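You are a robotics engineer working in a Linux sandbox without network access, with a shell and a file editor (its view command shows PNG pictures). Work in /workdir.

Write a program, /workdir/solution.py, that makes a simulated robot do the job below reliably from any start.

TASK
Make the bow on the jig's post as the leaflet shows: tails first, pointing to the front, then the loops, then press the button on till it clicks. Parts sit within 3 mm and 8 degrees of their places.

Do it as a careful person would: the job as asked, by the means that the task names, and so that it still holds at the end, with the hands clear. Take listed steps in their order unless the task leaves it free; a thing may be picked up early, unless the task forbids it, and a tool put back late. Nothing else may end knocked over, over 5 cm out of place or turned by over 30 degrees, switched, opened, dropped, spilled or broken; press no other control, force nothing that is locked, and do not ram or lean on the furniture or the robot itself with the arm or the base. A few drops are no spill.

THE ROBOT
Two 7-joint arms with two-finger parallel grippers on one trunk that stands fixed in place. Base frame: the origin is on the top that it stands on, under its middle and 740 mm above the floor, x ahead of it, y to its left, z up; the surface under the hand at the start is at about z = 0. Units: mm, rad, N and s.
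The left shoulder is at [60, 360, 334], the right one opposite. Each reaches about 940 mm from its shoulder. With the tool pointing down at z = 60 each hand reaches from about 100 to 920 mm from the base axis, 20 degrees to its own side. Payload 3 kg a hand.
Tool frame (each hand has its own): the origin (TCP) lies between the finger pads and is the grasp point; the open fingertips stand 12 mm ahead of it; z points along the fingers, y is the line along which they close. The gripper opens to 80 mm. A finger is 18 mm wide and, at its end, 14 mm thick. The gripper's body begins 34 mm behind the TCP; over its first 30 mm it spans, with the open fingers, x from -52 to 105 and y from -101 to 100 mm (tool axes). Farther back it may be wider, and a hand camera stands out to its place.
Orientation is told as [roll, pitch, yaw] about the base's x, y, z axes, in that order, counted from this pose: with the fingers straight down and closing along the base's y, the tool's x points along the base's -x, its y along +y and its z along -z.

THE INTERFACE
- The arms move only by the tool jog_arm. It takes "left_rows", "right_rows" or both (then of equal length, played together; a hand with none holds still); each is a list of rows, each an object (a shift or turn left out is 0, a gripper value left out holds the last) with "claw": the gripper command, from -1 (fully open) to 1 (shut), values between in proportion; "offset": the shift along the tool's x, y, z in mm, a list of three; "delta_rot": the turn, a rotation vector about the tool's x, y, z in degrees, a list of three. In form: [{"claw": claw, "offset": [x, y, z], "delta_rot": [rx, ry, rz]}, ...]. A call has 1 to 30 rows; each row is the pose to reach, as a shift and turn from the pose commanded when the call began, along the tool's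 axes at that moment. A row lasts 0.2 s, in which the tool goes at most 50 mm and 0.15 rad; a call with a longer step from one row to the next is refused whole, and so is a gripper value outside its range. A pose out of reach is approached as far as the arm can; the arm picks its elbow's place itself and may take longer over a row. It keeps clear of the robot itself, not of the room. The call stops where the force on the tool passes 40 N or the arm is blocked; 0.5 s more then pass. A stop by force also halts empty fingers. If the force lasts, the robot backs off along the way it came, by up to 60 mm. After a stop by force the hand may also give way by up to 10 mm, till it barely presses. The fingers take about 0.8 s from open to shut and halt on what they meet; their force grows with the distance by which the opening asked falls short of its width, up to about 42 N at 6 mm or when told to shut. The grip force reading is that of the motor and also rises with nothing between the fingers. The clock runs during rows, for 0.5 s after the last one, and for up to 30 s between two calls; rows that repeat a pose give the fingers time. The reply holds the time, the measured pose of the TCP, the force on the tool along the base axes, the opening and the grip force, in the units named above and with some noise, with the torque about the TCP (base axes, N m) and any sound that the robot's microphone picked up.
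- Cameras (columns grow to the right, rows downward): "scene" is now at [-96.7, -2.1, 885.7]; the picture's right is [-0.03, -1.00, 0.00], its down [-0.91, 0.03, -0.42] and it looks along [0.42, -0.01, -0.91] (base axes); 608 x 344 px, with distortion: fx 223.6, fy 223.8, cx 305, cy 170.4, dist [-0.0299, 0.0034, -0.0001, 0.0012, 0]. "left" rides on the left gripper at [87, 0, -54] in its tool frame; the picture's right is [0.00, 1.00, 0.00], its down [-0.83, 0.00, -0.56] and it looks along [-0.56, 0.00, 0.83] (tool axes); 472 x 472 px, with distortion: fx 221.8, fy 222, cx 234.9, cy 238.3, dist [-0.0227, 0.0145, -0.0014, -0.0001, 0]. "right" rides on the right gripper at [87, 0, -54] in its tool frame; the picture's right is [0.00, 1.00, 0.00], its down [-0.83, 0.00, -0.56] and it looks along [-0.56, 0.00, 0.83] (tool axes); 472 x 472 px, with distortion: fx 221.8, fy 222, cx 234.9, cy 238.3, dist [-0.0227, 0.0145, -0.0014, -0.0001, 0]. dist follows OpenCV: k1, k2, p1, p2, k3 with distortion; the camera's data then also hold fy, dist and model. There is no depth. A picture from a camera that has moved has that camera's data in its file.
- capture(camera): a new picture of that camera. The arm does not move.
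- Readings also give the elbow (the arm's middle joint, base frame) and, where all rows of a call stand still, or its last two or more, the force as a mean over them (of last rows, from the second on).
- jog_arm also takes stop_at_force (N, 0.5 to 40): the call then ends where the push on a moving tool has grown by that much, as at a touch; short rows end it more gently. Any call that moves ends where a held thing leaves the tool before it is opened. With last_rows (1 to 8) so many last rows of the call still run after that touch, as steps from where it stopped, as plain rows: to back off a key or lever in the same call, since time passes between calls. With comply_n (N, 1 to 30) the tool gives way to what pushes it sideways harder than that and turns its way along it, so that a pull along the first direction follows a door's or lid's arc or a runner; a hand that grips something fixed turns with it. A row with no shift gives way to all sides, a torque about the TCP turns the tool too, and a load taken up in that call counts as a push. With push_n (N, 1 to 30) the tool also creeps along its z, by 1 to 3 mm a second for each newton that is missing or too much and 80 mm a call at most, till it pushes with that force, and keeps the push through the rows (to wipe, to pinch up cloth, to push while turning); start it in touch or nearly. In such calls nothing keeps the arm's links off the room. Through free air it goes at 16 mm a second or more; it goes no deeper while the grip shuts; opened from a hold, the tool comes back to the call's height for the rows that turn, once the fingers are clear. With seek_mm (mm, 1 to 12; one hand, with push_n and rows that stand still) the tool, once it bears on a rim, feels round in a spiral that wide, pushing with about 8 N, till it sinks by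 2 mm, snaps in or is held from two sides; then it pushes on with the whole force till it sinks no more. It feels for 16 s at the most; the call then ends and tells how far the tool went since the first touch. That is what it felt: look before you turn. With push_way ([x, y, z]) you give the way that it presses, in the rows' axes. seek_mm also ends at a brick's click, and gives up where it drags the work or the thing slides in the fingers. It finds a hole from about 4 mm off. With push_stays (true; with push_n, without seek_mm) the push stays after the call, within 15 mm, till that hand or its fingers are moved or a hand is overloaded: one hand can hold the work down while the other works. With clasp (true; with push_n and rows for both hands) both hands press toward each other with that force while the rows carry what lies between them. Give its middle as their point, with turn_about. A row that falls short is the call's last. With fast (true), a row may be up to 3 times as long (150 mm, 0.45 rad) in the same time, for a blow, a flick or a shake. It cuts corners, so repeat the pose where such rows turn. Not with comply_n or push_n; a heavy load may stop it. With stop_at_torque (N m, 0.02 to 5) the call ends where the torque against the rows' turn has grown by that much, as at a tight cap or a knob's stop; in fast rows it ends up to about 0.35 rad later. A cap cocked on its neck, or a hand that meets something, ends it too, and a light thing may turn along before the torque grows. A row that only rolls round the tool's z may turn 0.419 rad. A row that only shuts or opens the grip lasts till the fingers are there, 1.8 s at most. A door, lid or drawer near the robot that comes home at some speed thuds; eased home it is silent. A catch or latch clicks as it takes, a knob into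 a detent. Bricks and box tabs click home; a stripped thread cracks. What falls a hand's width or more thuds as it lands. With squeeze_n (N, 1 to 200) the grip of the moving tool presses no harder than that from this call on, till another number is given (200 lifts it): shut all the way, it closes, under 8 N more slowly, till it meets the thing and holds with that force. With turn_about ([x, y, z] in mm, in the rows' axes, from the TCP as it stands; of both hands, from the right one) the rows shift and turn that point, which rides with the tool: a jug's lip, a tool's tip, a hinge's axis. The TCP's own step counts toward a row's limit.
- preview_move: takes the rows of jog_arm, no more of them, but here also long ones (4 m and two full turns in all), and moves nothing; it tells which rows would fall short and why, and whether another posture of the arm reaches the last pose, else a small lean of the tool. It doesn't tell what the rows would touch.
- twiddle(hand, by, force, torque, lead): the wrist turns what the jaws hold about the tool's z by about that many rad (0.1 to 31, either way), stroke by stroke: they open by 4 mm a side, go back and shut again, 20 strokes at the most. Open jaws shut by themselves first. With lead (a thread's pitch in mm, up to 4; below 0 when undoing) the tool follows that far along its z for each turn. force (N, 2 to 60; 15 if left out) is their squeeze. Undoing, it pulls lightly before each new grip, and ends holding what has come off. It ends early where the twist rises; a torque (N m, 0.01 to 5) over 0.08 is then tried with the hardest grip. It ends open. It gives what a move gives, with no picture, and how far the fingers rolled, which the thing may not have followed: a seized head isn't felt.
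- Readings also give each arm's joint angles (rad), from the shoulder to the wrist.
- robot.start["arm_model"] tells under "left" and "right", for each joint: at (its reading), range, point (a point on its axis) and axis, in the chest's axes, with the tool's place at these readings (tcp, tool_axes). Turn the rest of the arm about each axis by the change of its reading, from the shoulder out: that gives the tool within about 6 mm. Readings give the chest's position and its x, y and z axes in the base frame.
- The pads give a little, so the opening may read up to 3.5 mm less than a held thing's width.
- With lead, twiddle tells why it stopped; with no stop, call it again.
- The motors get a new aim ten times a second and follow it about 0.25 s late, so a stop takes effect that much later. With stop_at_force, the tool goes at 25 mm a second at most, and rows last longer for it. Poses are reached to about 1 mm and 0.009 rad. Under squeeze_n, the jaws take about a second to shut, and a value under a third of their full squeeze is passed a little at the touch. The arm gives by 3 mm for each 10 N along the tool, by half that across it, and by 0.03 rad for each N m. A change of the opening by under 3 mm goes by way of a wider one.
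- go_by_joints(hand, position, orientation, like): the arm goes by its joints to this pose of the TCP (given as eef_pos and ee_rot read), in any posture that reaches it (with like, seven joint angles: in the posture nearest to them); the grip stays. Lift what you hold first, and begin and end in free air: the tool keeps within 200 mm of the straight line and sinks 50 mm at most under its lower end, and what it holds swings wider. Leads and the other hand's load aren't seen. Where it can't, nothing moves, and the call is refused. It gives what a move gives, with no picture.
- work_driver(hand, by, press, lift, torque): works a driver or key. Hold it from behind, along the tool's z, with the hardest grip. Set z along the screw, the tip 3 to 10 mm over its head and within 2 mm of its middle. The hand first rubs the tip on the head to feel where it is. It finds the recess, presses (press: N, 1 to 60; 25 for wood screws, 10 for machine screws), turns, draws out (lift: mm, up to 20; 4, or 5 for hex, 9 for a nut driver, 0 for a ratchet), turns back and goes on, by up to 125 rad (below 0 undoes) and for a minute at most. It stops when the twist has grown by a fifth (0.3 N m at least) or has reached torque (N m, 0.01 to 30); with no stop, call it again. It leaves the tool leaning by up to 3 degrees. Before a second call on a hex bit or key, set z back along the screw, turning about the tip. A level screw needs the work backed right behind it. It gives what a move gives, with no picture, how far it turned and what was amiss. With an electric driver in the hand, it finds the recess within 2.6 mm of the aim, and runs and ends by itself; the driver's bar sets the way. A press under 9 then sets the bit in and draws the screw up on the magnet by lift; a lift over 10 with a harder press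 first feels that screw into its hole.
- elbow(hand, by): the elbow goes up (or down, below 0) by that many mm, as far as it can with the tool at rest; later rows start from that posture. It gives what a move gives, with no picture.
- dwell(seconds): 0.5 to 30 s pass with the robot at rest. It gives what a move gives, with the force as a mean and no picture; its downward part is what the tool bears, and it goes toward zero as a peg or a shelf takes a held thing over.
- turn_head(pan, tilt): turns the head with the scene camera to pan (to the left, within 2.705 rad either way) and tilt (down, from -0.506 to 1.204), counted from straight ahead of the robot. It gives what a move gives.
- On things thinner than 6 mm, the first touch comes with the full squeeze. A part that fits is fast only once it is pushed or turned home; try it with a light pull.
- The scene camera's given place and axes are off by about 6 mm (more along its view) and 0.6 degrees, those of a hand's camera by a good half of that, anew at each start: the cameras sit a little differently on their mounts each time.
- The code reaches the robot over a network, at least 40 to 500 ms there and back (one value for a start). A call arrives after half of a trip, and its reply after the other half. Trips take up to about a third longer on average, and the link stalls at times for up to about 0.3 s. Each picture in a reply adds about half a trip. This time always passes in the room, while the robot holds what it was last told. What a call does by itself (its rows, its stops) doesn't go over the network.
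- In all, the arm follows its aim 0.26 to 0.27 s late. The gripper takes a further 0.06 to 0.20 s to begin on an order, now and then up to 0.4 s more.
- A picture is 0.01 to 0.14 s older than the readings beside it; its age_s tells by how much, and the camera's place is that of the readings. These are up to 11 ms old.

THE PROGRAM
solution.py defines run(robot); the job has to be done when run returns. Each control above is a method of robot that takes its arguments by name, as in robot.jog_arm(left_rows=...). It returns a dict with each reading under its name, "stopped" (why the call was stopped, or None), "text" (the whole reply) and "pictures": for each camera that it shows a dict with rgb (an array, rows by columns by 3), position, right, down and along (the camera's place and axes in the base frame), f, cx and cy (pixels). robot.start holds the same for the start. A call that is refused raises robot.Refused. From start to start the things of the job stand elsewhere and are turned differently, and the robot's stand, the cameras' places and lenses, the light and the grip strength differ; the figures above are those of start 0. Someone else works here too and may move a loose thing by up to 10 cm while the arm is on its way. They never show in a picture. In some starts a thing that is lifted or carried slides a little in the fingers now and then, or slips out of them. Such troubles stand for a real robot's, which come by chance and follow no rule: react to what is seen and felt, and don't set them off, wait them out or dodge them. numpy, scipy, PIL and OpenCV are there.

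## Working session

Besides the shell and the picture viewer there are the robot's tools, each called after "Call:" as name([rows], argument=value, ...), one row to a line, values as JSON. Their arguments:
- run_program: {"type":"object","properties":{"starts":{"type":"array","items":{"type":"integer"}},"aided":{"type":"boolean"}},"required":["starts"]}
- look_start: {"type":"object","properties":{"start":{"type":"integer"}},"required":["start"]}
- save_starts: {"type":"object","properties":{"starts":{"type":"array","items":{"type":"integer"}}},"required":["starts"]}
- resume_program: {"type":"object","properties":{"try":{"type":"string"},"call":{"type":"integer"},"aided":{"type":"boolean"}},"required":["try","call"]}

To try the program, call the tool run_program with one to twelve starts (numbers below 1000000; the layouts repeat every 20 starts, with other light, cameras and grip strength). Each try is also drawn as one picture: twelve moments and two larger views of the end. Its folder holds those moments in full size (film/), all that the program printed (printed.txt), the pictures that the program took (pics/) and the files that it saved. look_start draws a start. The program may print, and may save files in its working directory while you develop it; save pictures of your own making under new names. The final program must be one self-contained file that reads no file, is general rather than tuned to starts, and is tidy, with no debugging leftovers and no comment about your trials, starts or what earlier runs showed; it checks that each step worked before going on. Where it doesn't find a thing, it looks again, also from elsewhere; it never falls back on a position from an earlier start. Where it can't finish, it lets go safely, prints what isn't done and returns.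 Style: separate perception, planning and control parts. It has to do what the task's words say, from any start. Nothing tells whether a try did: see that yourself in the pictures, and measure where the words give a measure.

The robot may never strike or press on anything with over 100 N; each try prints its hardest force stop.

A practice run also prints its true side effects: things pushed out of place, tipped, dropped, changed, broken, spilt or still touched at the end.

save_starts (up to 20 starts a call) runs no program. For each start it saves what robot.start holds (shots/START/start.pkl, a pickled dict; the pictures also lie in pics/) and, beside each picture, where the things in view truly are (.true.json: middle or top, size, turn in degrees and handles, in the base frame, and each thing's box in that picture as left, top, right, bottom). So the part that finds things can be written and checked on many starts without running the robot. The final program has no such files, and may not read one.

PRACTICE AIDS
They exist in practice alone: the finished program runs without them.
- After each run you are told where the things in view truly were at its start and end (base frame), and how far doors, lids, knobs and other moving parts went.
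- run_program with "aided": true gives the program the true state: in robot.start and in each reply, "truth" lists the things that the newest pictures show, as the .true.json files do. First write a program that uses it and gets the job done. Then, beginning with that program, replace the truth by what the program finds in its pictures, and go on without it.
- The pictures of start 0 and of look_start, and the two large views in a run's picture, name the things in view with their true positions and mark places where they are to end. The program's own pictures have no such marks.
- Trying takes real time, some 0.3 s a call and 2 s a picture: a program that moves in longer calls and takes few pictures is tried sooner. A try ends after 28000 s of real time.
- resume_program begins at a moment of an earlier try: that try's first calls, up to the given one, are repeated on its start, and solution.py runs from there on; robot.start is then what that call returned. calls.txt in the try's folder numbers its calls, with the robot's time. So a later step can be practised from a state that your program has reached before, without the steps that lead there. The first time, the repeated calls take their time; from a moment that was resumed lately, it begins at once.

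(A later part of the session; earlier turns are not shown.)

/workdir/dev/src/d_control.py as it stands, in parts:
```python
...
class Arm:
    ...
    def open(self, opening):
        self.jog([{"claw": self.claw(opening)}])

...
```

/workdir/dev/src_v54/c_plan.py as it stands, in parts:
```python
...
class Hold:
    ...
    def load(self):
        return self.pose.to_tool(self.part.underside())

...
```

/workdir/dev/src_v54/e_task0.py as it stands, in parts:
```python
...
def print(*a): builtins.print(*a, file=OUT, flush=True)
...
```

Call:
run_program(starts=[249,250,251,252,253,254,255,257,258,259], aided=false)

```text
start 249: the program ran to its end; ended at 287 s after 231 calls; force stops 0; side effects: none; picture: runs/056_start249/film.png
truly, at the start (base frame, mm): banded ribbon tails middle [444.0, 309.0, 6.0], turned -87.0 degrees; snowflake ribbon loops middle [256.0, 319.0, 15.0], turned -111.0 degrees; red striped ribbon loops middle [256.0, -233.0, 15.0], turned -106.0 degrees; dotted ribbon loops middle [375.0, -307.0, 15.0], turned -91.0 degrees; small lime ribbon loops middle [457.0, -231.0, 20.0], turned -110.0 degrees; red bow button middle [546.0, -275.0, 17.0], turned -9.0 degrees; bow leaflet middle [634.0, -16.0, 133.0], turned -88.0 degrees; green bow back middle [360.0, 20.0, 51.0], turned -90.0 degrees
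truly, at the end (base frame, mm): banded ribbon tails middle [304.0, 19.0, 25.0], turned -89.0 degrees; snowflake ribbon loops middle [359.0, 20.0, 46.0], turned 120.0 degrees; red striped ribbon loops middle [360.0, 20.0, 58.0], turned -120.0 degrees; dotted ribbon loops middle [359.0, 20.0, 70.0], turned 1.0 degrees; small lime ribbon loops middle [359.0, 20.0, 87.0], turned -89.0 degrees; red bow button middle [360.0, 20.0, 96.0], turned -9.0 degrees
The bow is made.

start 250: the program ran to its end; ended at 262 s after 190 calls; force stops 0; side effects: none; picture: runs/056_start250/film.png
truly, at the start (base frame, mm): banded ribbon tails middle [461.0, 483.0, 6.0], turned -101.0 degrees; snowflake ribbon loops middle [212.0, 430.0, 15.0], turned -63.0 degrees; red striped ribbon loops middle [212.0, -182.0, 15.0], turned -95.0 degrees; dotted ribbon loops middle [306.0, -195.0, 15.0], turned -82.0 degrees; small lime ribbon loops middle [470.0, -163.0, 20.0], turned -104.0 degrees; red bow button middle [390.0, -275.0, 17.0], turned -68.0 degrees; bow leaflet middle [642.0, 108.0, 133.0], turned -92.0 degrees; green bow back middle [360.0, 120.0, 51.0], turned -90.0 degrees
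truly, at the end (base frame, mm): banded ribbon tails middle [305.0, 120.0, 25.0], turned -90.0 degrees; snowflake ribbon loops middle [360.0, 120.0, 46.0], turned 120.0 degrees; red striped ribbon loops middle [360.0, 120.0, 58.0], turned -120.0 degrees; dotted ribbon loops middle [360.0, 120.0, 70.0], turned 179.0 degrees; small lime ribbon loops middle [360.0, 120.0, 87.0], turned -91.0 degrees; red bow button middle [360.0, 120.0, 96.0], turned -53.0 degrees
The bow is made.

start 251: the program ran to its end; ended at 302 s after 206 calls; force stops 0; side effects: none; picture: runs/056_start251/film.png
truly, at the start (base frame, mm): banded ribbon tails middle [454.0, 638.0, 6.0], turned -37.0 degrees; red striped ribbon loops middle [211.0, 51.0, 15.0], turned -107.0 degrees; dotted ribbon loops middle [338.0, -11.0, 15.0], turned -112.0 degrees; small lime ribbon loops middle [438.0, 99.0, 20.0], turned -91.0 degrees; red bow button middle [443.0, 1.0, 17.0], turned 0.0 degrees; bow leaflet middle [625.0, 287.0, 133.0], turned -97.0 degrees; green bow back middle [360.0, 320.0, 51.0], turned -90.0 degrees
truly, at the end (base frame, mm): banded ribbon tails middle [305.0, 319.0, 25.0], turned -89.0 degrees; snowflake ribbon loops middle [360.0, 320.0, 46.0], turned 120.0 degrees; red striped ribbon loops middle [360.0, 320.0, 58.0], turned 60.0 degrees; dotted ribbon loops middle [360.0, 320.0, 70.0], turned 0.0 degrees; small lime ribbon loops middle [360.0, 320.0, 87.0], turned -90.0 degrees; red bow button middle [360.0, 320.0, 96.0], turned -30.0 degrees
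The bow is made.

start 252: the program ran to its end; ended at 572 s after 351 calls; force stops 0; side effects: none; picture: runs/056_start252/film.png
truly, at the start (base frame, mm): banded ribbon tails middle [433.0, 280.0, 6.0], turned -82.0 degrees; snowflake ribbon loops middle [219.0, 340.0, 15.0], turned -100.0 degrees; red striped ribbon loops middle [213.0, -260.0, 15.0], turned -81.0 degrees; dotted ribbon loops middle [327.0, -291.0, 15.0], turned -86.0 degrees; small lime ribbon loops middle [457.0, -230.0, 20.0], turned -97.0 degrees; red bow button middle [529.0, -329.0, 17.0], turned -67.0 degrees; bow leaflet middle [640.0, 38.0, 133.0], turned -87.0 degrees; green bow back middle [360.0, 20.0, 51.0], turned -90.0 degrees
truly, at the end (base frame, mm): banded ribbon tails middle [304.0, 19.0, 25.0], turned -89.0 degrees; snowflake ribbon loops middle [359.0, 20.0, 46.0], turned 120.0 degrees; red striped ribbon loops middle [359.0, 20.0, 58.0], turned -120.0 degrees; dotted ribbon loops middle [359.0, 19.0, 70.0], turned 180.0 degrees; small lime ribbon loops middle [360.0, 20.0, 87.0], turned -91.0 degrees; red bow button middle [360.0, 20.0, 96.0], turned -66.0 degrees
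The bow is made.

start 253: the program ran to its end; ended at 308 s after 195 calls; force stops 0; side effects: none; picture: runs/056_start253/film.png
truly, at the start (base frame, mm): banded ribbon tails middle [437.0, 629.0, 6.0], turned -103.0 degrees; snowflake ribbon loops middle [176.0, 590.0, 15.0], turned -128.0 degrees; red striped ribbon loops middle [195.0, 42.0, 15.0], turned -67.0 degrees; dotted ribbon loops middle [335.0, 33.0, 15.0], turned -90.0 degrees; small lime ribbon loops middle [469.0, 73.0, 20.0], turned -79.0 degrees; red bow button middle [445.0, -92.0, 17.0], turned 139.0 degrees; green bow back middle [360.0, 320.0, 51.0], turned -90.0 degrees; bow leaflet middle [652.0, 357.0, 133.0], turned -94.0 degrees
truly, at the end (base frame, mm): banded ribbon tails middle [305.0, 320.0, 25.0], turned -90.0 degrees; snowflake ribbon loops middle [359.0, 321.0, 46.0], turned 120.0 degrees; red striped ribbon loops middle [360.0, 320.0, 58.0], turned 60.0 degrees; dotted ribbon loops middle [360.0, 320.0, 70.0], turned 0.0 degrees; small lime ribbon loops middle [360.0, 320.0, 87.0], turned -91.0 degrees; red bow button middle [360.0, 320.0, 96.0], turned 109.0 degrees
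The bow is made.

start 254: the program ran to its end; ended at 223 s after 181 calls; force stops 0; side effects: none; picture: runs/056_start254/film.png
truly, at the start (base frame, mm): banded ribbon tails middle [551.0, 268.0, 6.0], turned 136.0 degrees; snowflake ribbon loops middle [348.0, 205.0, 15.0], turned -107.0 degrees; red striped ribbon loops middle [267.0, -375.0, 15.0], turned -99.0 degrees; dotted ribbon loops middle [372.0, -384.0, 15.0], turned -94.0 degrees; small lime ribbon loops middle [472.0, -317.0, 20.0], turned -137.0 degrees; red bow button middle [513.0, -426.0, 17.0], turned 85.0 degrees; bow leaflet middle [648.0, -78.0, 133.0], turned -93.0 degrees; green bow back middle [360.0, -80.0, 51.0], turned -90.0 degrees
truly, at the end (base frame, mm): banded ribbon tails middle [304.0, -79.0, 25.0], turned -90.0 degrees; snowflake ribbon loops middle [359.0, -80.0, 46.0], turned -60.0 degrees; red striped ribbon loops middle [359.0, -80.0, 58.0], turned -120.0 degrees; dotted ribbon loops middle [359.0, -80.0, 70.0], turned 0.0 degrees; small lime ribbon loops middle [359.0, -80.0, 87.0], turned -91.0 degrees; red bow button middle [360.0, -80.0, 96.0], turned 99.0 degrees
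The bow is made.

start 255: the program ran to its end; ended at 385 s after 225 calls; force stops 0; side effects: none; picture: runs/056_start255/film.png
truly, at the start (base frame, mm): banded ribbon tails middle [443.0, 284.0, 6.0], turned 167.0 degrees; snowflake ribbon loops middle [247.0, 270.0, 15.0], turned -55.0 degrees; red striped ribbon loops middle [228.0, -430.0, 15.0], turned -89.0 degrees; dotted ribbon loops middle [316.0, -358.0, 15.0], turned -89.0 degrees; small lime ribbon loops middle [389.0, -335.0, 20.0], turned -77.0 degrees; red bow button middle [551.0, -420.0, 17.0], turned 73.0 degrees; bow leaflet middle [558.0, -48.0, 133.0], turned -94.0 degrees; green bow back middle [310.0, -80.0, 51.0], turned -90.0 degrees
truly, at the end (base frame, mm): banded ribbon tails middle [255.0, -81.0, 25.0], turned -89.0 degrees; snowflake ribbon loops middle [310.0, -79.0, 46.0], turned -60.0 degrees; red striped ribbon loops middle [310.0, -80.0, 58.0], turned 59.0 degrees; dotted ribbon loops middle [310.0, -80.0, 70.0], turned 179.0 degrees; small lime ribbon loops middle [310.0, -80.0, 87.0], turned 90.0 degrees; red bow button middle [310.0, -80.0, 96.0], turned 73.0 degrees
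The bow is made.

start 257: the program ran to its end; ended at 277 s after 178 calls; force stops 0; side effects: none; picture: runs/056_start257/film.png
truly, at the start (base frame, mm): banded ribbon tails middle [425.0, 305.0, 6.0], turned -86.0 degrees; snowflake ribbon loops middle [196.0, 219.0, 15.0], turned -103.0 degrees; red striped ribbon loops middle [193.0, -185.0, 15.0], turned -81.0 degrees; dotted ribbon loops middle [319.0, -273.0, 15.0], turned -98.0 degrees; small lime ribbon loops middle [448.0, -236.0, 20.0], turned -88.0 degrees; red bow button middle [410.0, -396.0, 17.0], turned 83.0 degrees; bow leaflet middle [637.0, 17.0, 133.0], turned -86.0 degrees; green bow back middle [360.0, 20.0, 51.0], turned -90.0 degrees
truly, at the end (base frame, mm): banded ribbon tails middle [304.0, 19.0, 25.0], turned -89.0 degrees; snowflake ribbon loops middle [359.0, 20.0, 46.0], turned -60.0 degrees; red striped ribbon loops middle [360.0, 20.0, 58.0], turned -119.0 degrees; dotted ribbon loops middle [360.0, 20.0, 70.0], turned -179.0 degrees; small lime ribbon loops middle [360.0, 20.0, 87.0], turned -89.0 degrees; red bow button middle [360.0, 20.0, 96.0], turned 113.0 degrees
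The bow is made.

start 258: the program ran to its end; ended at 295 s after 213 calls; force stops 0; side effects: none; picture: runs/056_start258/film.png
truly, at the start (base frame, mm): banded ribbon tails middle [457.0, 572.0, 6.0], turned -96.0 degrees; snowflake ribbon loops middle [183.0, 553.0, 15.0], turned -120.0 degrees; red striped ribbon loops middle [194.0, 65.0, 15.0], turned -97.0 degrees; dotted ribbon loops middle [311.0, 51.0, 15.0], turned -104.0 degrees; small lime ribbon loops middle [448.0, 85.0, 20.0], turned -95.0 degrees; red bow button middle [574.0, -39.0, 17.0], turned -122.0 degrees; bow leaflet middle [633.0, 245.0, 133.0], turned -86.0 degrees; green bow back middle [360.0, 320.0, 51.0], turned -90.0 degrees
truly, at the end (base frame, mm): banded ribbon tails middle [305.0, 320.0, 25.0], turned -90.0 degrees; snowflake ribbon loops middle [360.0, 320.0, 46.0], turned 120.0 degrees; red striped ribbon loops middle [360.0, 320.0, 58.0], turned 60.0 degrees; dotted ribbon loops middle [360.0, 320.0, 70.0], turned -1.0 degrees; small lime ribbon loops middle [360.0, 320.0, 87.0], turned -89.0 degrees; red bow button middle [360.0, 320.0, 96.0], turned -122.0 degrees
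The bow is made.

start 259: the program ran to its end; ended at 378 s after 299 calls; force stops 0; side effects: none; picture: runs/056_start259/film.png
truly, at the start (base frame, mm): banded ribbon tails middle [549.0, 411.0, 6.0], turned -139.0 degrees; snowflake ribbon loops middle [263.0, 423.0, 15.0], turned -127.0 degrees; red striped ribbon loops middle [163.0, -133.0, 15.0], turned -91.0 degrees; dotted ribbon loops middle [300.0, -212.0, 15.0], turned -124.0 degrees; small lime ribbon loops middle [458.0, -162.0, 20.0], turned -98.0 degrees; red bow button middle [416.0, -272.0, 17.0], turned -79.0 degrees; bow leaflet middle [621.0, -6.0, 133.0], turned -97.0 degrees; green bow back middle [360.0, 120.0, 51.0], turned -90.0 degrees
truly, at the end (base frame, mm): banded ribbon tails middle [305.0, 121.0, 25.0], turned -91.0 degrees; snowflake ribbon loops middle [360.0, 120.0, 46.0], turned 120.0 degrees; red striped ribbon loops middle [360.0, 120.0, 58.0], turned -119.0 degrees; dotted ribbon loops middle [360.0, 120.0, 70.0], turned -179.0 degrees; small lime ribbon loops middle [360.0, 120.0, 87.0], turned -89.0 degrees; red bow button middle [360.0, 120.0, 96.0], turned -63.0 degrees; bow leaflet middle [621.0, -6.0, 133.0], turned -97.0 degrees
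The bow is made.
```

```bash
cd /workdir; cmp solution.py dev/solution_v54.py && echo same; ls runs | tail -25
```

```text
same
054_start234
054_start235
054_start236
054_start238
054_start239
055_start240
055_start241
055_start242
055_start243
055_start244
055_start245
055_start246
055_start247
055_start248
055_start256
056_start249
056_start250
056_start251
056_start252
056_start253
056_start254
056_start255
056_start257
056_start258
056_start259
```

```bash
cd /workdir; for d in runs/055_* runs/056_*; do echo "== $d: $(wc -l < $d/calls.txt) calls; printed: $(cat $d/printed.txt | tr '\n' '|' | cut -c1-300)"; done; ls runs/056_start252; ls runs/056_start252/pics | head -10; head -5 runs/056_start252/calls.txt
```

```text
== runs/055_start240: 275 calls; printed: The bow is made.|
== runs/055_start241: 231 calls; printed: The bow is made.|
== runs/055_start242: 254 calls; printed: The bow is made.|
== runs/055_start243: 295 calls; printed: The bow is made.|
== runs/055_start244: 207 calls; printed: The bow is made.|
== runs/055_start245: 193 calls; printed: The bow is made.|
== runs/055_start246: 215 calls; printed: The bow is made.|
== runs/055_start247: 210 calls; printed: The bow is made.|
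== runs/055_start248: 264 calls; printed: The bow is made.|
== runs/055_start256: 206 calls; printed: The bow is made.|
== runs/056_start249: 231 calls; printed: The bow is made.|
== runs/056_start250: 190 calls; printed: The bow is made.|
== runs/056_start251: 206 calls; printed: The bow is made.|
== runs/056_start252: 351 calls; printed: The bow is made.|
== runs/056_start253: 195 calls; printed: The bow is made.|
== runs/056_start254: 181 calls; printed: The bow is made.|
== runs/056_start255: 225 calls; printed: The bow is made.|
== runs/056_start257: 178 calls; printed: The bow is made.|
== runs/056_start258: 213 calls; printed: The bow is made.|
== runs/056_start259: 299 calls; printed: The bow is made.|
calls.txt
film
film.png
pics
printed.txt
solution.py
000_left.json
000_left.png
000_right.json
000_right.png
000_scene.json
000_scene.png
008_left.json
008_left.png
009_right.json
009_right.png
1 1.4 s jog_arm
2 2.8 s jog_arm
3 3.3 s preview_move
4 5.6 s jog_arm
5 6.0 s preview_move
```

```bash
cd /workdir; cat dev/src/e_task.py | head -520
```

```text
# ======================================================================================
# The task
# ======================================================================================

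SURVEY_HEIGHT, SEARCH_HEIGHT, INSPECTION_HEIGHT = 380.0, 300.0, 220.0
SEARCH_PLACES = np.array([(x, sign * y, 0) for x, y in ((-130, 260), (110, 300), (0, 500)) for sign in (1, -1)]
                         + [(-120, 0, 0)], float)
SHIFT_AND_TURN, TURN_ONLY = (0.5, 0.5, 0, 1, 0, 0), (0, 0, 0, 1, 0, 0)
ATTEMPTS = 14
STRAY_LIMIT = 7.0       # a hand that is so far off its aim has missed the post
HEADING_LIMIT = 8.0
LOOPS_AIM, TAILS_AIM = 3.0, 1.8     # turns that are let pass; the tails' middle is off the post, so a turn shifts it


def needed(result, failure):
    if result is None:
        raise GiveUp(failure)
    return result


class Scout:
    """Takes the cameras to where they can see, and keeps the world up to date."""

    def __init__(self, pilot):
        self.pilot, self.world = pilot, pilot.world

    def survey(self):
        """Find the jig, the leaflet, the wall and the parts."""
        world, arms, pictures = self.world, self.pilot.arms, self.pilot.link.readings["pictures"]
        first_views = [arm.view(pictures[side]) for side, arm in arms.items()]
        for arm in arms.values():
            arm.follow([Pose(at_height(arm.tcp, SURVEY_HEIGHT), arm.pose.yaw, 0.0)], opening=OPEN)
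        rough = world.board = needed(first(find_board([view]) for view in self.scene_views(pictures["scene"])),
                                     "the jig wasn't found")
        for side in sorted(SIDES, key=lambda side: -SIDES[side] * rough.centre[1]):
            beside_jig = rough.to_world(np.array([20, 290 * SIDES[side], 0]))
            self.pilot.go(arms[side], lookout(side, beside_jig, SURVEY_HEIGHT))
        views = [arm.view() for arm in arms.values()]
        for view, first_view in zip(views, first_views):
            view.camera.mount = find_mount([first_view, view])
            view.camera.wood = find_wood(view)

        def glances(*places):
            yield views
            yield from ([view] for view in self.views_of(rough.to_world(np.array(places)), SURVEY_HEIGHT))

        board = first(fit_board(seen, rough, 24) for seen in glances((0, 60, 0), (0, -60, 0)))
        world.board = needed(board, "the jig's post wasn't found")
        world.post = Column(board.centre, POST_RADIUS, POST_TOP)
        leaflet = first(find_leaflet(seen, board) for seen in glances((80, 0, 0), (80, 200, 0), (80, -200, 0)))
        world.leaflet = needed(leaflet, "the leaflet wasn't found")
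        world.wall = find_wall(views, board, world.leaflet)
        world.loose = find_parts(views, world, RECIPE)
        self.search(RECIPE, board.to_world(SEARCH_PLACES))
        world.first_places = [part.base for part in world.loose.values()]
        self.measure_post()

    def scene_views(self, picture):
        """The head's view as it was, then with the arms apart and the head turned."""
        camera = Camera(None)
        yield View(picture, camera)
        for side, arm in self.pilot.arms.items():
            self.pilot.go(arm, Pose(at_height(SHOULDERS[side] + (380, 60 * SIDES[side], 0), SURVEY_HEIGHT), 0.0, 0.0))
        for pan in (0.0, 0.4, -0.4):
            self.pilot.link.act("turn_head", pan=pan, tilt=1.05)
            yield View(self.pilot.link.picture("scene"), camera)

    def view_from(self, side, pose):
        arm = self.pilot.free_arm(side, pose.tcp)
        return arm.view() if self.pilot.go(arm, pose) else None

    def views_of(self, places, height, favoured=None):
        """A view from above on each of the places that a hand can get over."""
        for place in places:
            view = first(self.view_from(side, pose) for side, pose in lookouts(self.world, place, height, favoured)[:3])
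            if view is not None:
                yield view

    def measure_post(self):
        """Place the post from close by, by its flanks and by the plate at its foot."""
        world = self.world
        for side in sorted(SIDES, key=lambda side: -SIDES[side] * world.post.centre[1]):
            views = [view for pose in post_lookouts(world, side) if (view := self.view_from(side, pose))]
            board = fit_board(views, world.board, 6) if len(views) > 1 else None
            if board is not None:
                flanks = fit_post(views, board)
                centre = board.centre if flanks is None else (board.centre + flanks) / 2
                world.board, world.post = replace(board, centre=centre), replace(world.post, centre=centre)
                return
        raise GiveUp("the jig's post wasn't seen from close by")

    def search(self, kinds, places):
        """Look at the places till none of these parts is missing."""
        views = self.views_of(places, SEARCH_HEIGHT)
        while (missing := [kind for kind in kinds if kind not in self.world.loose]) and (view := next(views, None)):
            self.world.loose.update(find_parts([view], self.world, missing))

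    def find_again(self, kind, place):
        """Find a part that is not where it should be, however it lies; it was last known to be near that place."""
        self.world.loose.pop(kind, None)
        others = sorted(self.world.board.to_world(SEARCH_PLACES), key=lambda other: flat_distance(other, place))
        part = first(self.inspect(kind, at_height(spot, 0)) for spot in (place, *others))
        if part is not None and not part.on_table and flat_distance(part.base, place) > 90:
            part = self.inspect(kind, at_height(part.base, 0)) or part
        self.world.loose[kind] = needed(part, f"the {kind.name} couldn't be found")
        return part

    def find_dropped(self, kind, place):
        """Find a part that has got away; if it has dropped down the post onto its seat, it may stay there."""
        part, seat = self.find_again(kind, place), self.world.seated(kind)
        if kind.bands and np.linalg.norm(part.base - seat.base) < 6:
            self.world.stack(replace(seat, heading=part.heading))

    def inspect(self, kind, place):
        """Look from two sides, best with one hand: two cameras disagree a little, which would pass for depth."""
        easiest = first(side for side, _ in lookouts(self.world, place, INSPECTION_HEIGHT))
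        views = list(self.views_of([place + (0, 70, 0), place - (0, 70, 0)], INSPECTION_HEIGHT, easiest))
        return find_resting(views, self.world, kind, place) if len(views) > 1 else None

    def recheck(self, arm, part):
        """Look at a part on the table from the hand over it; returns it as it lies now, or None if it isn't there."""
        found = find_from_close(arm.view(), self.world, part)
        self.world.loose.update(found)
        return found.get(part.kind)

    def on_post(self, kind, arm):
        """The part as it sits on the post, seen from that hand or else from above; or None."""
        seat = self.world.seated(kind)
        places = seat.base + np.array([(0, 0, 0), (-40, 40, 0)])
        views = itertools.chain([arm.view()], self.views_of(places, 210))
        return first(measure_part(view, seat, TURN_ONLY, kind.period / 2) for view in views)

    def review_bow(self):
        """Measure from above, top down, how the ribbon parts on the post are turned."""
        stacked = self.world.stacked
        for view in itertools.islice(self.views_of([self.world.post.centre], INSPECTION_HEIGHT), 1):
            covers = []
            for kind, part in reversed(list(stacked.items())):
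                if kind.bands:
                    swing = 30 if covers else kind.period / 2
                    stacked[kind] = measure_part(view, part, TURN_ONLY, swing, covers) or part
                covers.append(stacked[kind])


class Builder:
    """Puts the parts on the post one by one, and checks each step."""

    def __init__(self, robot):
        self.world, self.hold = World(), None
        self.bow_in_doubt = False       # after a mishap, which may have turned the top part
        self.pilot = Pilot(robot, self.world)
        self.scout, self.arms = Scout(self.pilot), self.pilot.arms

    def build(self):
        self.scout.survey()
        for kind in RECIPE:
            self.add(kind)
        self.scout.review_bow()

    def add(self, kind):
        world, failed = self.world, []
        for arm in self.arms.values():
            if arm.swing > 1.2:
                self.pilot.park(arm, world.post.centre[1])
        for _ in range(ATTEMPTS):
            if kind not in world.loose:
                self.scout.find_again(kind, world.post.centre)
            part = world.loose[kind]
            if self.bow_in_doubt and part.on_table:
                self.straighten()
            plan = self.approach(part, failed)
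            if plan is not None and not self.carry_out(plan):
                failed.append(plan)
                if not part.on_table:
                    self.scout.find_again(kind, part.base)
            if kind in world.stacked:
                return self.align(kind)
        raise GiveUp(f"the {kind.name} didn't go on the post")

    def approach(self, part, failed):
        """Bring a hand over the part; returns the plan to go on with, or None if there has to be a new one."""
        world = self.world
        for plan in Planner(world, part.kind, failed).plans(part):
            arm = self.arms[plan.side]
            if self.hover(plan):
                if part.on_table or part.is_toppled:
                    seen = self.scout.recheck(arm, part)
                    if seen is None:
                        seen = self.scout.find_again(part.kind, part.base)
                        if not (seen.is_near(part) and self.hover(plan)):
                            return None
                    plan = plan.updated(seen)
                    if not seen.is_near(part) or not hand_fits(world, plan.side, plan.grasp, plan.part, TIGHT):
                        return None
                if not plan.grasp.width or any(map(arm.can_follow, errands(world, plan))):
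                    return plan
            failed.append(plan)
        raise GiveUp(f"no hand can take the {part.kind.name}")

    def hover(self, plan):
        arm = self.pilot.free_arm(plan.side, self.world.post.centre, plan.part.base, plan.goal.base)
        return self.pilot.go(arm, plan.grip.shifted(z=HOVER))

    def carry_out(self, plan):
        """Returns False if the plan itself proved bad; a part that slips out is looked for again."""
        arm, kind = self.arms[plan.side], plan.part.kind
        if not self.lower_to(arm, plan.grip, plan.grasp):
            return False
        if not plan.grasp.width:
            return self.slide(arm, plan)
        if not self.take(arm, plan):
            return False
        done = self.carry(arm, plan) and (self.seat(arm, plan) if plan.onto_post else self.put_down(arm, plan.goal))
        if self.hold is not None and not arm.holds:
            self.recover(arm, kind)
            return True
        if not done:
            self.bow_in_doubt = True
            self.put_back(arm, plan.part)
        elif plan.part.is_toppled:
            self.scout.find_again(kind, plan.goal.base)
        return done

    def lower_to(self, arm, grip, grasp):
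        """Feel down to the pose with the fingers apart; goes back up if they land on something."""
        start = arm.pose
        if (arm.follow([grip.shifted(z=30)], step=10, opening=grasp.opening) and arm.settle(grip.shifted(z=22))
                and arm.feel_down(grip, 4) < 3.5):
            return True
        arm.follow([replace(arm.pose, tcp=at_height(arm.tcp, start.tcp[2]))], step=10)
        return False

    def slide(self, arm, plan):
        way = unit(plan.goal.base - plan.part.base)
        arrived = arm.follow([plan.grasp.pose(plan.side, plan.goal).shifted(*6 * way)], step=4, stop_at_force=8)
        arm.follow([arm.pose.shifted(*-5 * way)])
        arm.rise(HOVER)
        self.scout.find_again(plan.part.kind, plan.goal.base)
        return arrived

    def take(self, arm, plan):
        """Shut the fingers, and see how the part has settled between them."""
        arm.shut(BUTTON_SQUEEZE if plan.part.kind is BUTTON else HUB_SQUEEZE)
        if abs(arm.opening - plan.grasp.width) > 5:
            arm.open(plan.grasp.opening)
            arm.rise(HOVER)
            return False
        self.hold = Hold(arm.side, arm.pose, plan.part)
        if plan.grasp.on_hub:
            seen = measure_part(arm.view(), self.hold.centred().part, SHIFT_AND_TURN, leeway=3)
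            self.hold = Hold(arm.side, arm.pose, seen or plan.part).centred()
        return True

    def carry(self, arm, plan):
        arm.rise(HOVER)
        return self.pilot.go(arm, self.hold.pose_for(plan.goal).shifted(z=plan.descent), self.hold.load)

    def put_down(self, arm, goal):
        """Lower the part from over the goal to the table, and let go."""
        arm.feel_down(self.hold.pose_for(goal).shifted(z=1), 4, 3)
        if not arm.holds:
            return False
        self.world.loose[goal.kind] = replace(goal, heading=self.hold.carried_to(arm.pose).heading)
        self.let_go(arm, HOVER)
        return True

    def put_back(self, arm, part):
        """Return the part to where it was taken from."""
        base = self.hold.carried_to(arm.pose).base
        over_place = flat_distance(base, part.base) < 6
        if not over_place:
            arm.rise(max(0.0, POST_TOP + POST_GAP - base[2]))
            over_place = self.pilot.go(arm, self.hold.pose_for(part).shifted(z=HOVER), self.hold.load)
        if not (over_place and self.put_down(arm, part)):
            if arm.holds:
                raise GiveUp(f"the {part.kind.name} couldn't be put back")
            self.recover(arm, part.kind)

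    def let_go(self, arm, height):
        """Part the fingers a little, draw them up by that height, and only then open them wide."""
        arm.open(arm.opening + 7)
        self.hold = None
        arm.follow([arm.pose.shifted(z=height)], step=8)
        arm.follow([arm.pose.shifted(z=15)], opening=OPEN)

    def recover(self, arm, kind):
        """Find a part that has slipped out of the fingers."""
        place, self.bow_in_doubt = self.hold.carried_to(arm.pose).base, True
        self.let_go(arm, max(0.0, POST_TOP + 14 - place[2]))
        self.scout.find_dropped(kind, place)

    def seat(self, arm, plan):
        """From over the post, thread the part on and let it go on its seat."""
        kind = plan.part.kind
        if kind.bands:
            self.review_hold(arm)
        aim, arm.heard = self.hold.pose_for(plan.goal), ""
        if not (arm.settle(aim.shifted(z=plan.descent - 3)) and self.thread(arm, aim, plan)):
            return False
        if kind is BUTTON and not self.press_home(arm):
            return False
        self.let_go(arm, max(20.0, POST_TOP + 14 - plan.goal.base[2]))
        seen = plan.goal if kind is BUTTON else self.scout.on_post(kind, arm)
        if seen is None:
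            self.scout.find_dropped(kind, plan.goal.base)
        else:
            self.world.stack(seen)
        return True

    def review_hold(self, arm):
        """Allow for any turn of the part in the fingers."""
        expected = self.hold.carried_to(arm.pose)
        seen = measure_part(arm.view(), expected, SHIFT_AND_TURN, swing=16)
        if seen is not None:
            self.hold = Hold(arm.side, arm.pose, replace(expected, heading=seen.heading))

    def thread(self, arm, aim, plan):
        """Lower the part along the post; where it catches, give way and feel round. Returns whether it got down."""
        def is_on_course():
            return arm.holds and flat_distance(arm.tcp, aim.tcp) < STRAY_LIMIT

        goal, short = aim, arm.feel_down(aim, 3.5 if plan.part.kind is BUTTON else 6, 3)
        for attempt in range(4):
            if short <= 5 or not is_on_course():
                break
            if attempt:
                arm.seek_down()
                goal = replace(aim, tcp=at_height(arm.tcp, aim.tcp[2]))
            short = arm.feel_down(goal, 10, 2, comply_n=2)
        return short <= 5 and is_on_course()

    def press_home(self, arm):
        """Press the button till it clicks; where no click is heard, a light pull tells whether it is fast."""
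        for force in (12, 20, 30):
            if "snap" not in arm.heard:
                arm.feel_down(arm.pose.shifted(z=-8), force, 1.5)
        return "snap" in arm.heard or not arm.follow([arm.pose.shifted(z=12)], step=1.5, stop_at_force=5) and arm.holds

    def straighten(self):
        """Look at the bow anew, and set its top part right."""
        self.bow_in_doubt = False
        if self.world.stacked:
            self.scout.review_bow()
            self.align(list(self.world.stacked)[-1])

    def align(self, kind):
        """Lift the top part a little by its hub and turn it, if it doesn't point as the leaflet shows."""
        world = self.world
        for attempt in range(3):
            part = world.stacked[kind]
            if not kind.bands or abs(world.turn_needed(part)) <= (LOOPS_AIM if kind.is_loops else TAILS_AIM):
                return
            for side, grasp in turning_grasps(world, part)[attempt:attempt + 4]:
                arm, grip = self.pilot.free_arm(side, part.base), grasp.pose(side, part)
                clearance = max(30.0, POST_TOP + 14 - part.base[2])
                if self.pilot.go(arm, grip.shifted(z=clearance + 15)) and self.lower_to(arm, grip, grasp):
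                    arm.shut(HUB_SQUEEZE)
                    part = measure_part(arm.view(), part, TURN_ONLY, swing=10) or part
                    hold, turn = Hold(side, arm.pose, part), world.turn_needed(part)
                    arm.rise(3)
                    arm.follow([hold.pose_for(replace(part, heading=part.heading + share * turn)).shifted(z=3)
                                for share in span(0, 1, 0.1)], stop_at_force=15)
                    self.let_go(arm, clearance)
                    world.stacked[kind] = self.scout.on_post(kind, arm) or hold.carried_to(arm.pose)
                    break

    def faults(self):
        """What is not as the leaflet shows it."""
        stacked = self.world.stacked
        turns = {kind: abs(self.world.turn_needed(part)) for kind, part in stacked.items() if kind.bands}
        return ([f"the {kind.name}: not on the post" for kind in RECIPE if kind not in stacked]
                + [f"the {kind.name}: {turn:.0f} degrees off" for kind, turn in turns.items() if turn > HEADING_LIMIT])

    def withdraw(self):
        """Set down whatever is still held, and take both hands clear."""
        self.pilot.link.calls_left = 60
        for arm in self.arms.values():
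            if self.hold is not None and self.hold.side == arm.side:
                arm.feel_down(arm.pose.shifted(z=-self.hold.carried_to(arm.pose).base[2]), 4, 3)
                self.let_go(arm, POST_TOP)
            if self.world.board is not None:
                self.pilot.park(arm, self.world.board.centre[1])


def run(robot):
    builder = Builder(robot)
    for step in (builder.build, builder.withdraw):
        try:
            step()
        except (GiveUp, robot.Refused) as reason:
            print(f"Stopped: {reason}.")
    faults = builder.faults()
    print("Not done: " + "; ".join(faults) + "." if faults else "The bow is made.")
```

```bash
cd /workdir; python3 - <<'E'
import json,glob,os
for d in sorted(glob.glob('runs/055_*')+glob.glob('runs/056_*')):
    out=[]
    for f in sorted(glob.glob(d+'/pics/*.json')):
        if 'true' in f: continue
        j=json.load(open(f))
        p=j['position']
        n=os.path.basename(f)[:-5]
        if n.startswith('000'): continue
        out.append(f"{n.split('_')[0]}{n.split('_')[1][0]}:{p[2]:.0f}")
    print(d[-3:],len(out),' '.join(out))
E
```

```text
240 34 008l:462 009r:463 020l:196 024l:194 030l:161 039l:107 053l:167 063l:114 079l:303 082l:306 093l:167 102l:114 107l:214 118l:233 121l:171 149r:159 158r:102 163r:199 172r:224 184l:120 193l:68 197l:168 206l:188 219r:157 227r:103 232r:205 238r:222 241r:158 250r:101 254r:199 263r:220 266r:158 275r:99 303l:306
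241 34 008l:464 009r:464 020l:196 024l:192 028l:160 037l:106 052l:169 062l:114 067l:213 078l:233 082l:164 091l:106 096l:205 106l:226 117r:149 124r:95 129r:195 138r:214 142r:159 148r:102 153r:204 160r:223 163r:104 172r:51 189l:304 192l:304 195l:303 199l:157 208l:102 212l:202 221l:222 230r:109 239r:55 262l:306
242 34 008l:464 009r:465 019l:193 023l:192 026l:171 041l:138 046l:168 055l:114 060l:213 072l:234 075l:162 085l:105 090l:205 099l:225 110r:148 118r:93 135l:302 144l:304 154l:304 164r:149 173r:94 178r:194 187r:215 190r:157 197r:102 201r:203 210r:222 221l:155 230l:102 234l:200 243l:223 252r:108 261r:55 283l:305
243 35 008l:464 009r:463 020l:194 024l:193 029l:162 039l:105 053l:172 062l:115 067l:215 077l:234 081l:171 102l:161 109l:107 113l:210 121l:226 132l:121 141l:68 168l:304 178l:122 200r:162 220l:148 229l:94 233l:195 242l:214 253r:158 259r:102 264r:201 273r:222 276r:158 284r:102 289r:202 297r:221 301r:155 309r:99 330l:305
244 31 008l:464 009r:465 020l:192 023l:194 027l:160 039l:105 043l:106 052l:49 065l:165 075l:111 080l:210 091l:230 094l:161 104l:106 109l:208 116l:226 129r:158 138r:103 142r:203 149r:224 153r:158 160r:101 165r:199 173r:223 176r:155 185r:102 190r:203 198r:221 202r:151 210r:100 232l:304
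245 29 008l:463 009r:466 020l:195 023l:194 027l:168 036l:113 041l:215 053l:232 057l:162 065l:107 077l:162 084l:106 089l:206 097l:227 112r:161 121r:108 125r:209 135r:226 139r:159 146r:103 151r:201 159r:223 163r:137 171r:84 176r:182 185r:204 188r:154 197r:101 219l:303
246 29 008l:464 009r:463 022l:193 025l:193 038r:166 047r:111 054r:211 066r:231 078l:161 087l:106 099l:161 107l:105 112l:203 121l:225 134r:158 141r:102 146r:204 155r:221 159r:157 167r:102 172r:202 181r:222 184r:158 193r:102 197r:203 204r:221 209r:171 217r:115 241l:303
247 32 008l:463 009r:465 022l:196 025l:193 031l:161 036l:304 039l:304 043l:169 050l:116 055l:214 068l:236 072l:161 080l:105 092l:162 102l:105 107l:205 116l:226 130r:162 138r:108 143r:207 152r:228 155r:160 164r:102 169r:204 179r:222 182r:156 189r:101 193r:202 202r:222 205r:154 214r:99 237l:304
248 35 008l:463 009r:465 019r:193 023r:194 034l:162 044l:106 057l:165 064l:111 068l:210 080l:230 083l:164 093l:106 110l:305 120l:303 131r:305 143l:161 152l:106 157l:207 166l:227 180r:172 197r:162 205r:107 210r:206 219r:227 222r:162 231r:106 235r:206 243r:226 247r:163 255r:107 259r:205 268r:226 271r:153 280r:99 293r:305
256 30 008l:463 009r:464 020r:195 023r:194 035l:104 043l:49 056l:170 065l:114 070l:213 081l:234 085l:149 094l:93 099l:194 107l:213 119r:158 125r:103 130r:201 140r:222 145r:157 153r:103 158r:202 167r:222 171r:173 189r:157 197r:102 203r:202 209r:222 213r:156 219r:100 234r:305
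249 33 008l:465 009r:467 020l:191 023l:196 027l:170 038l:168 042l:162 052l:107 064l:165 073l:110 078l:213 089l:230 093l:161 102l:106 114l:161 123l:106 128l:207 137l:227 151r:161 159r:106 164r:205 173r:224 176r:158 184r:103 189r:203 199r:223 202r:147 211r:94 215r:193 223r:214 226r:128 235r:77 258l:305
250 28 008l:463 009r:465 020l:194 023l:194 027l:167 036l:114 041l:214 053l:234 057l:172 077l:160 086l:107 092l:208 099l:227 110r:160 119r:107 124r:207 133r:226 137r:157 146r:102 150r:202 158r:222 162r:157 169r:103 174r:202 183r:224 186r:154 193r:101 216l:304
251 28 008l:463 009r:466 020l:195 023l:192 027l:169 034l:114 039l:212 051l:234 055l:160 064l:106 070l:207 079l:226 090r:148 099r:95 106r:195 115r:214 120r:157 130r:103 134r:203 142r:224 153l:159 172l:157 181l:102 185l:204 194l:220 204r:110 213r:53 234l:302
252 43 008l:464 009r:465 021l:192 024l:194 029l:166 039l:110 055l:169 059l:168 069l:114 087l:305 097l:300 111r:142 119r:83 138l:167 147l:111 151l:211 159l:232 163l:168 185l:302 188l:304 198l:305 202l:170 219l:162 228l:108 232l:207 241l:228 252r:161 260r:108 271r:162 279r:108 283r:209 292r:228 308r:163 317r:107 321r:208 331r:227 334r:156 342r:104 347r:201 355r:226 358r:153 365r:99 387l:304
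253 30 008l:464 009r:465 020l:195 024l:194 027l:162 037l:107 050l:169 060l:113 065l:213 075l:233 079l:162 082l:160 092l:106 097l:205 106l:225 120r:149 129r:93 134r:195 143r:214 147r:158 156r:102 160r:203 167r:222 170r:106 178r:50 183r:151 192r:171 195r:108 201r:55 222l:304
254 27 008l:463 009r:466 019r:192 023r:194 035l:169 044l:113 049l:215 060l:234 064l:161 073l:107 078l:208 088l:226 098r:162 108r:107 112r:209 122r:226 126r:163 135r:108 139r:210 147r:229 151r:156 158r:102 163r:205 172r:222 178r:156 186r:100 202r:304
255 31 008l:464 009r:464 020r:196 024r:193 036l:160 046l:106 061l:169 071l:114 077l:215 086l:233 090l:161 098l:106 103l:207 112l:227 123r:165 132r:107 144r:158 153r:103 157r:203 167r:222 184r:163 192r:108 197r:208 205r:228 208r:158 217r:103 222r:203 229r:223 232r:154 241r:100 256r:304
257 27 008l:462 009r:466 020l:194 024l:193 028l:170 038l:116 043l:218 054l:234 058l:162 068l:107 073l:209 083l:227 094r:163 103r:108 108r:210 118r:226 121r:158 129r:102 134r:200 143r:222 147r:159 156r:101 160r:201 168r:221 171r:155 180r:100 204l:302
258 29 008l:463 009r:465 024l:193 027l:194 031l:104 041l:49 053l:165 063l:110 067l:211 079l:231 083l:158 092l:106 097l:209 107l:226 118r:150 127r:95 132r:194 142r:215 147r:157 156r:103 160r:202 168r:223 180l:156 188l:102 193l:201 201l:222 212r:108 221r:55 242l:304
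259 40 008l:465 009r:464 020l:195 023l:193 027l:156 036l:102 048l:166 057l:110 062l:210 073l:232 077l:162 086l:107 097l:305 100l:302 110l:110 122l:305 125l:162 134l:106 139l:206 151l:226 161r:157 170r:102 175r:200 183r:223 186r:159 194r:102 198r:201 207r:221 218l:106 237r:304 240r:306 250l:157 275r:158 278r:157 286r:102 291r:202 299r:221 302r:154 311r:99 331l:305
```

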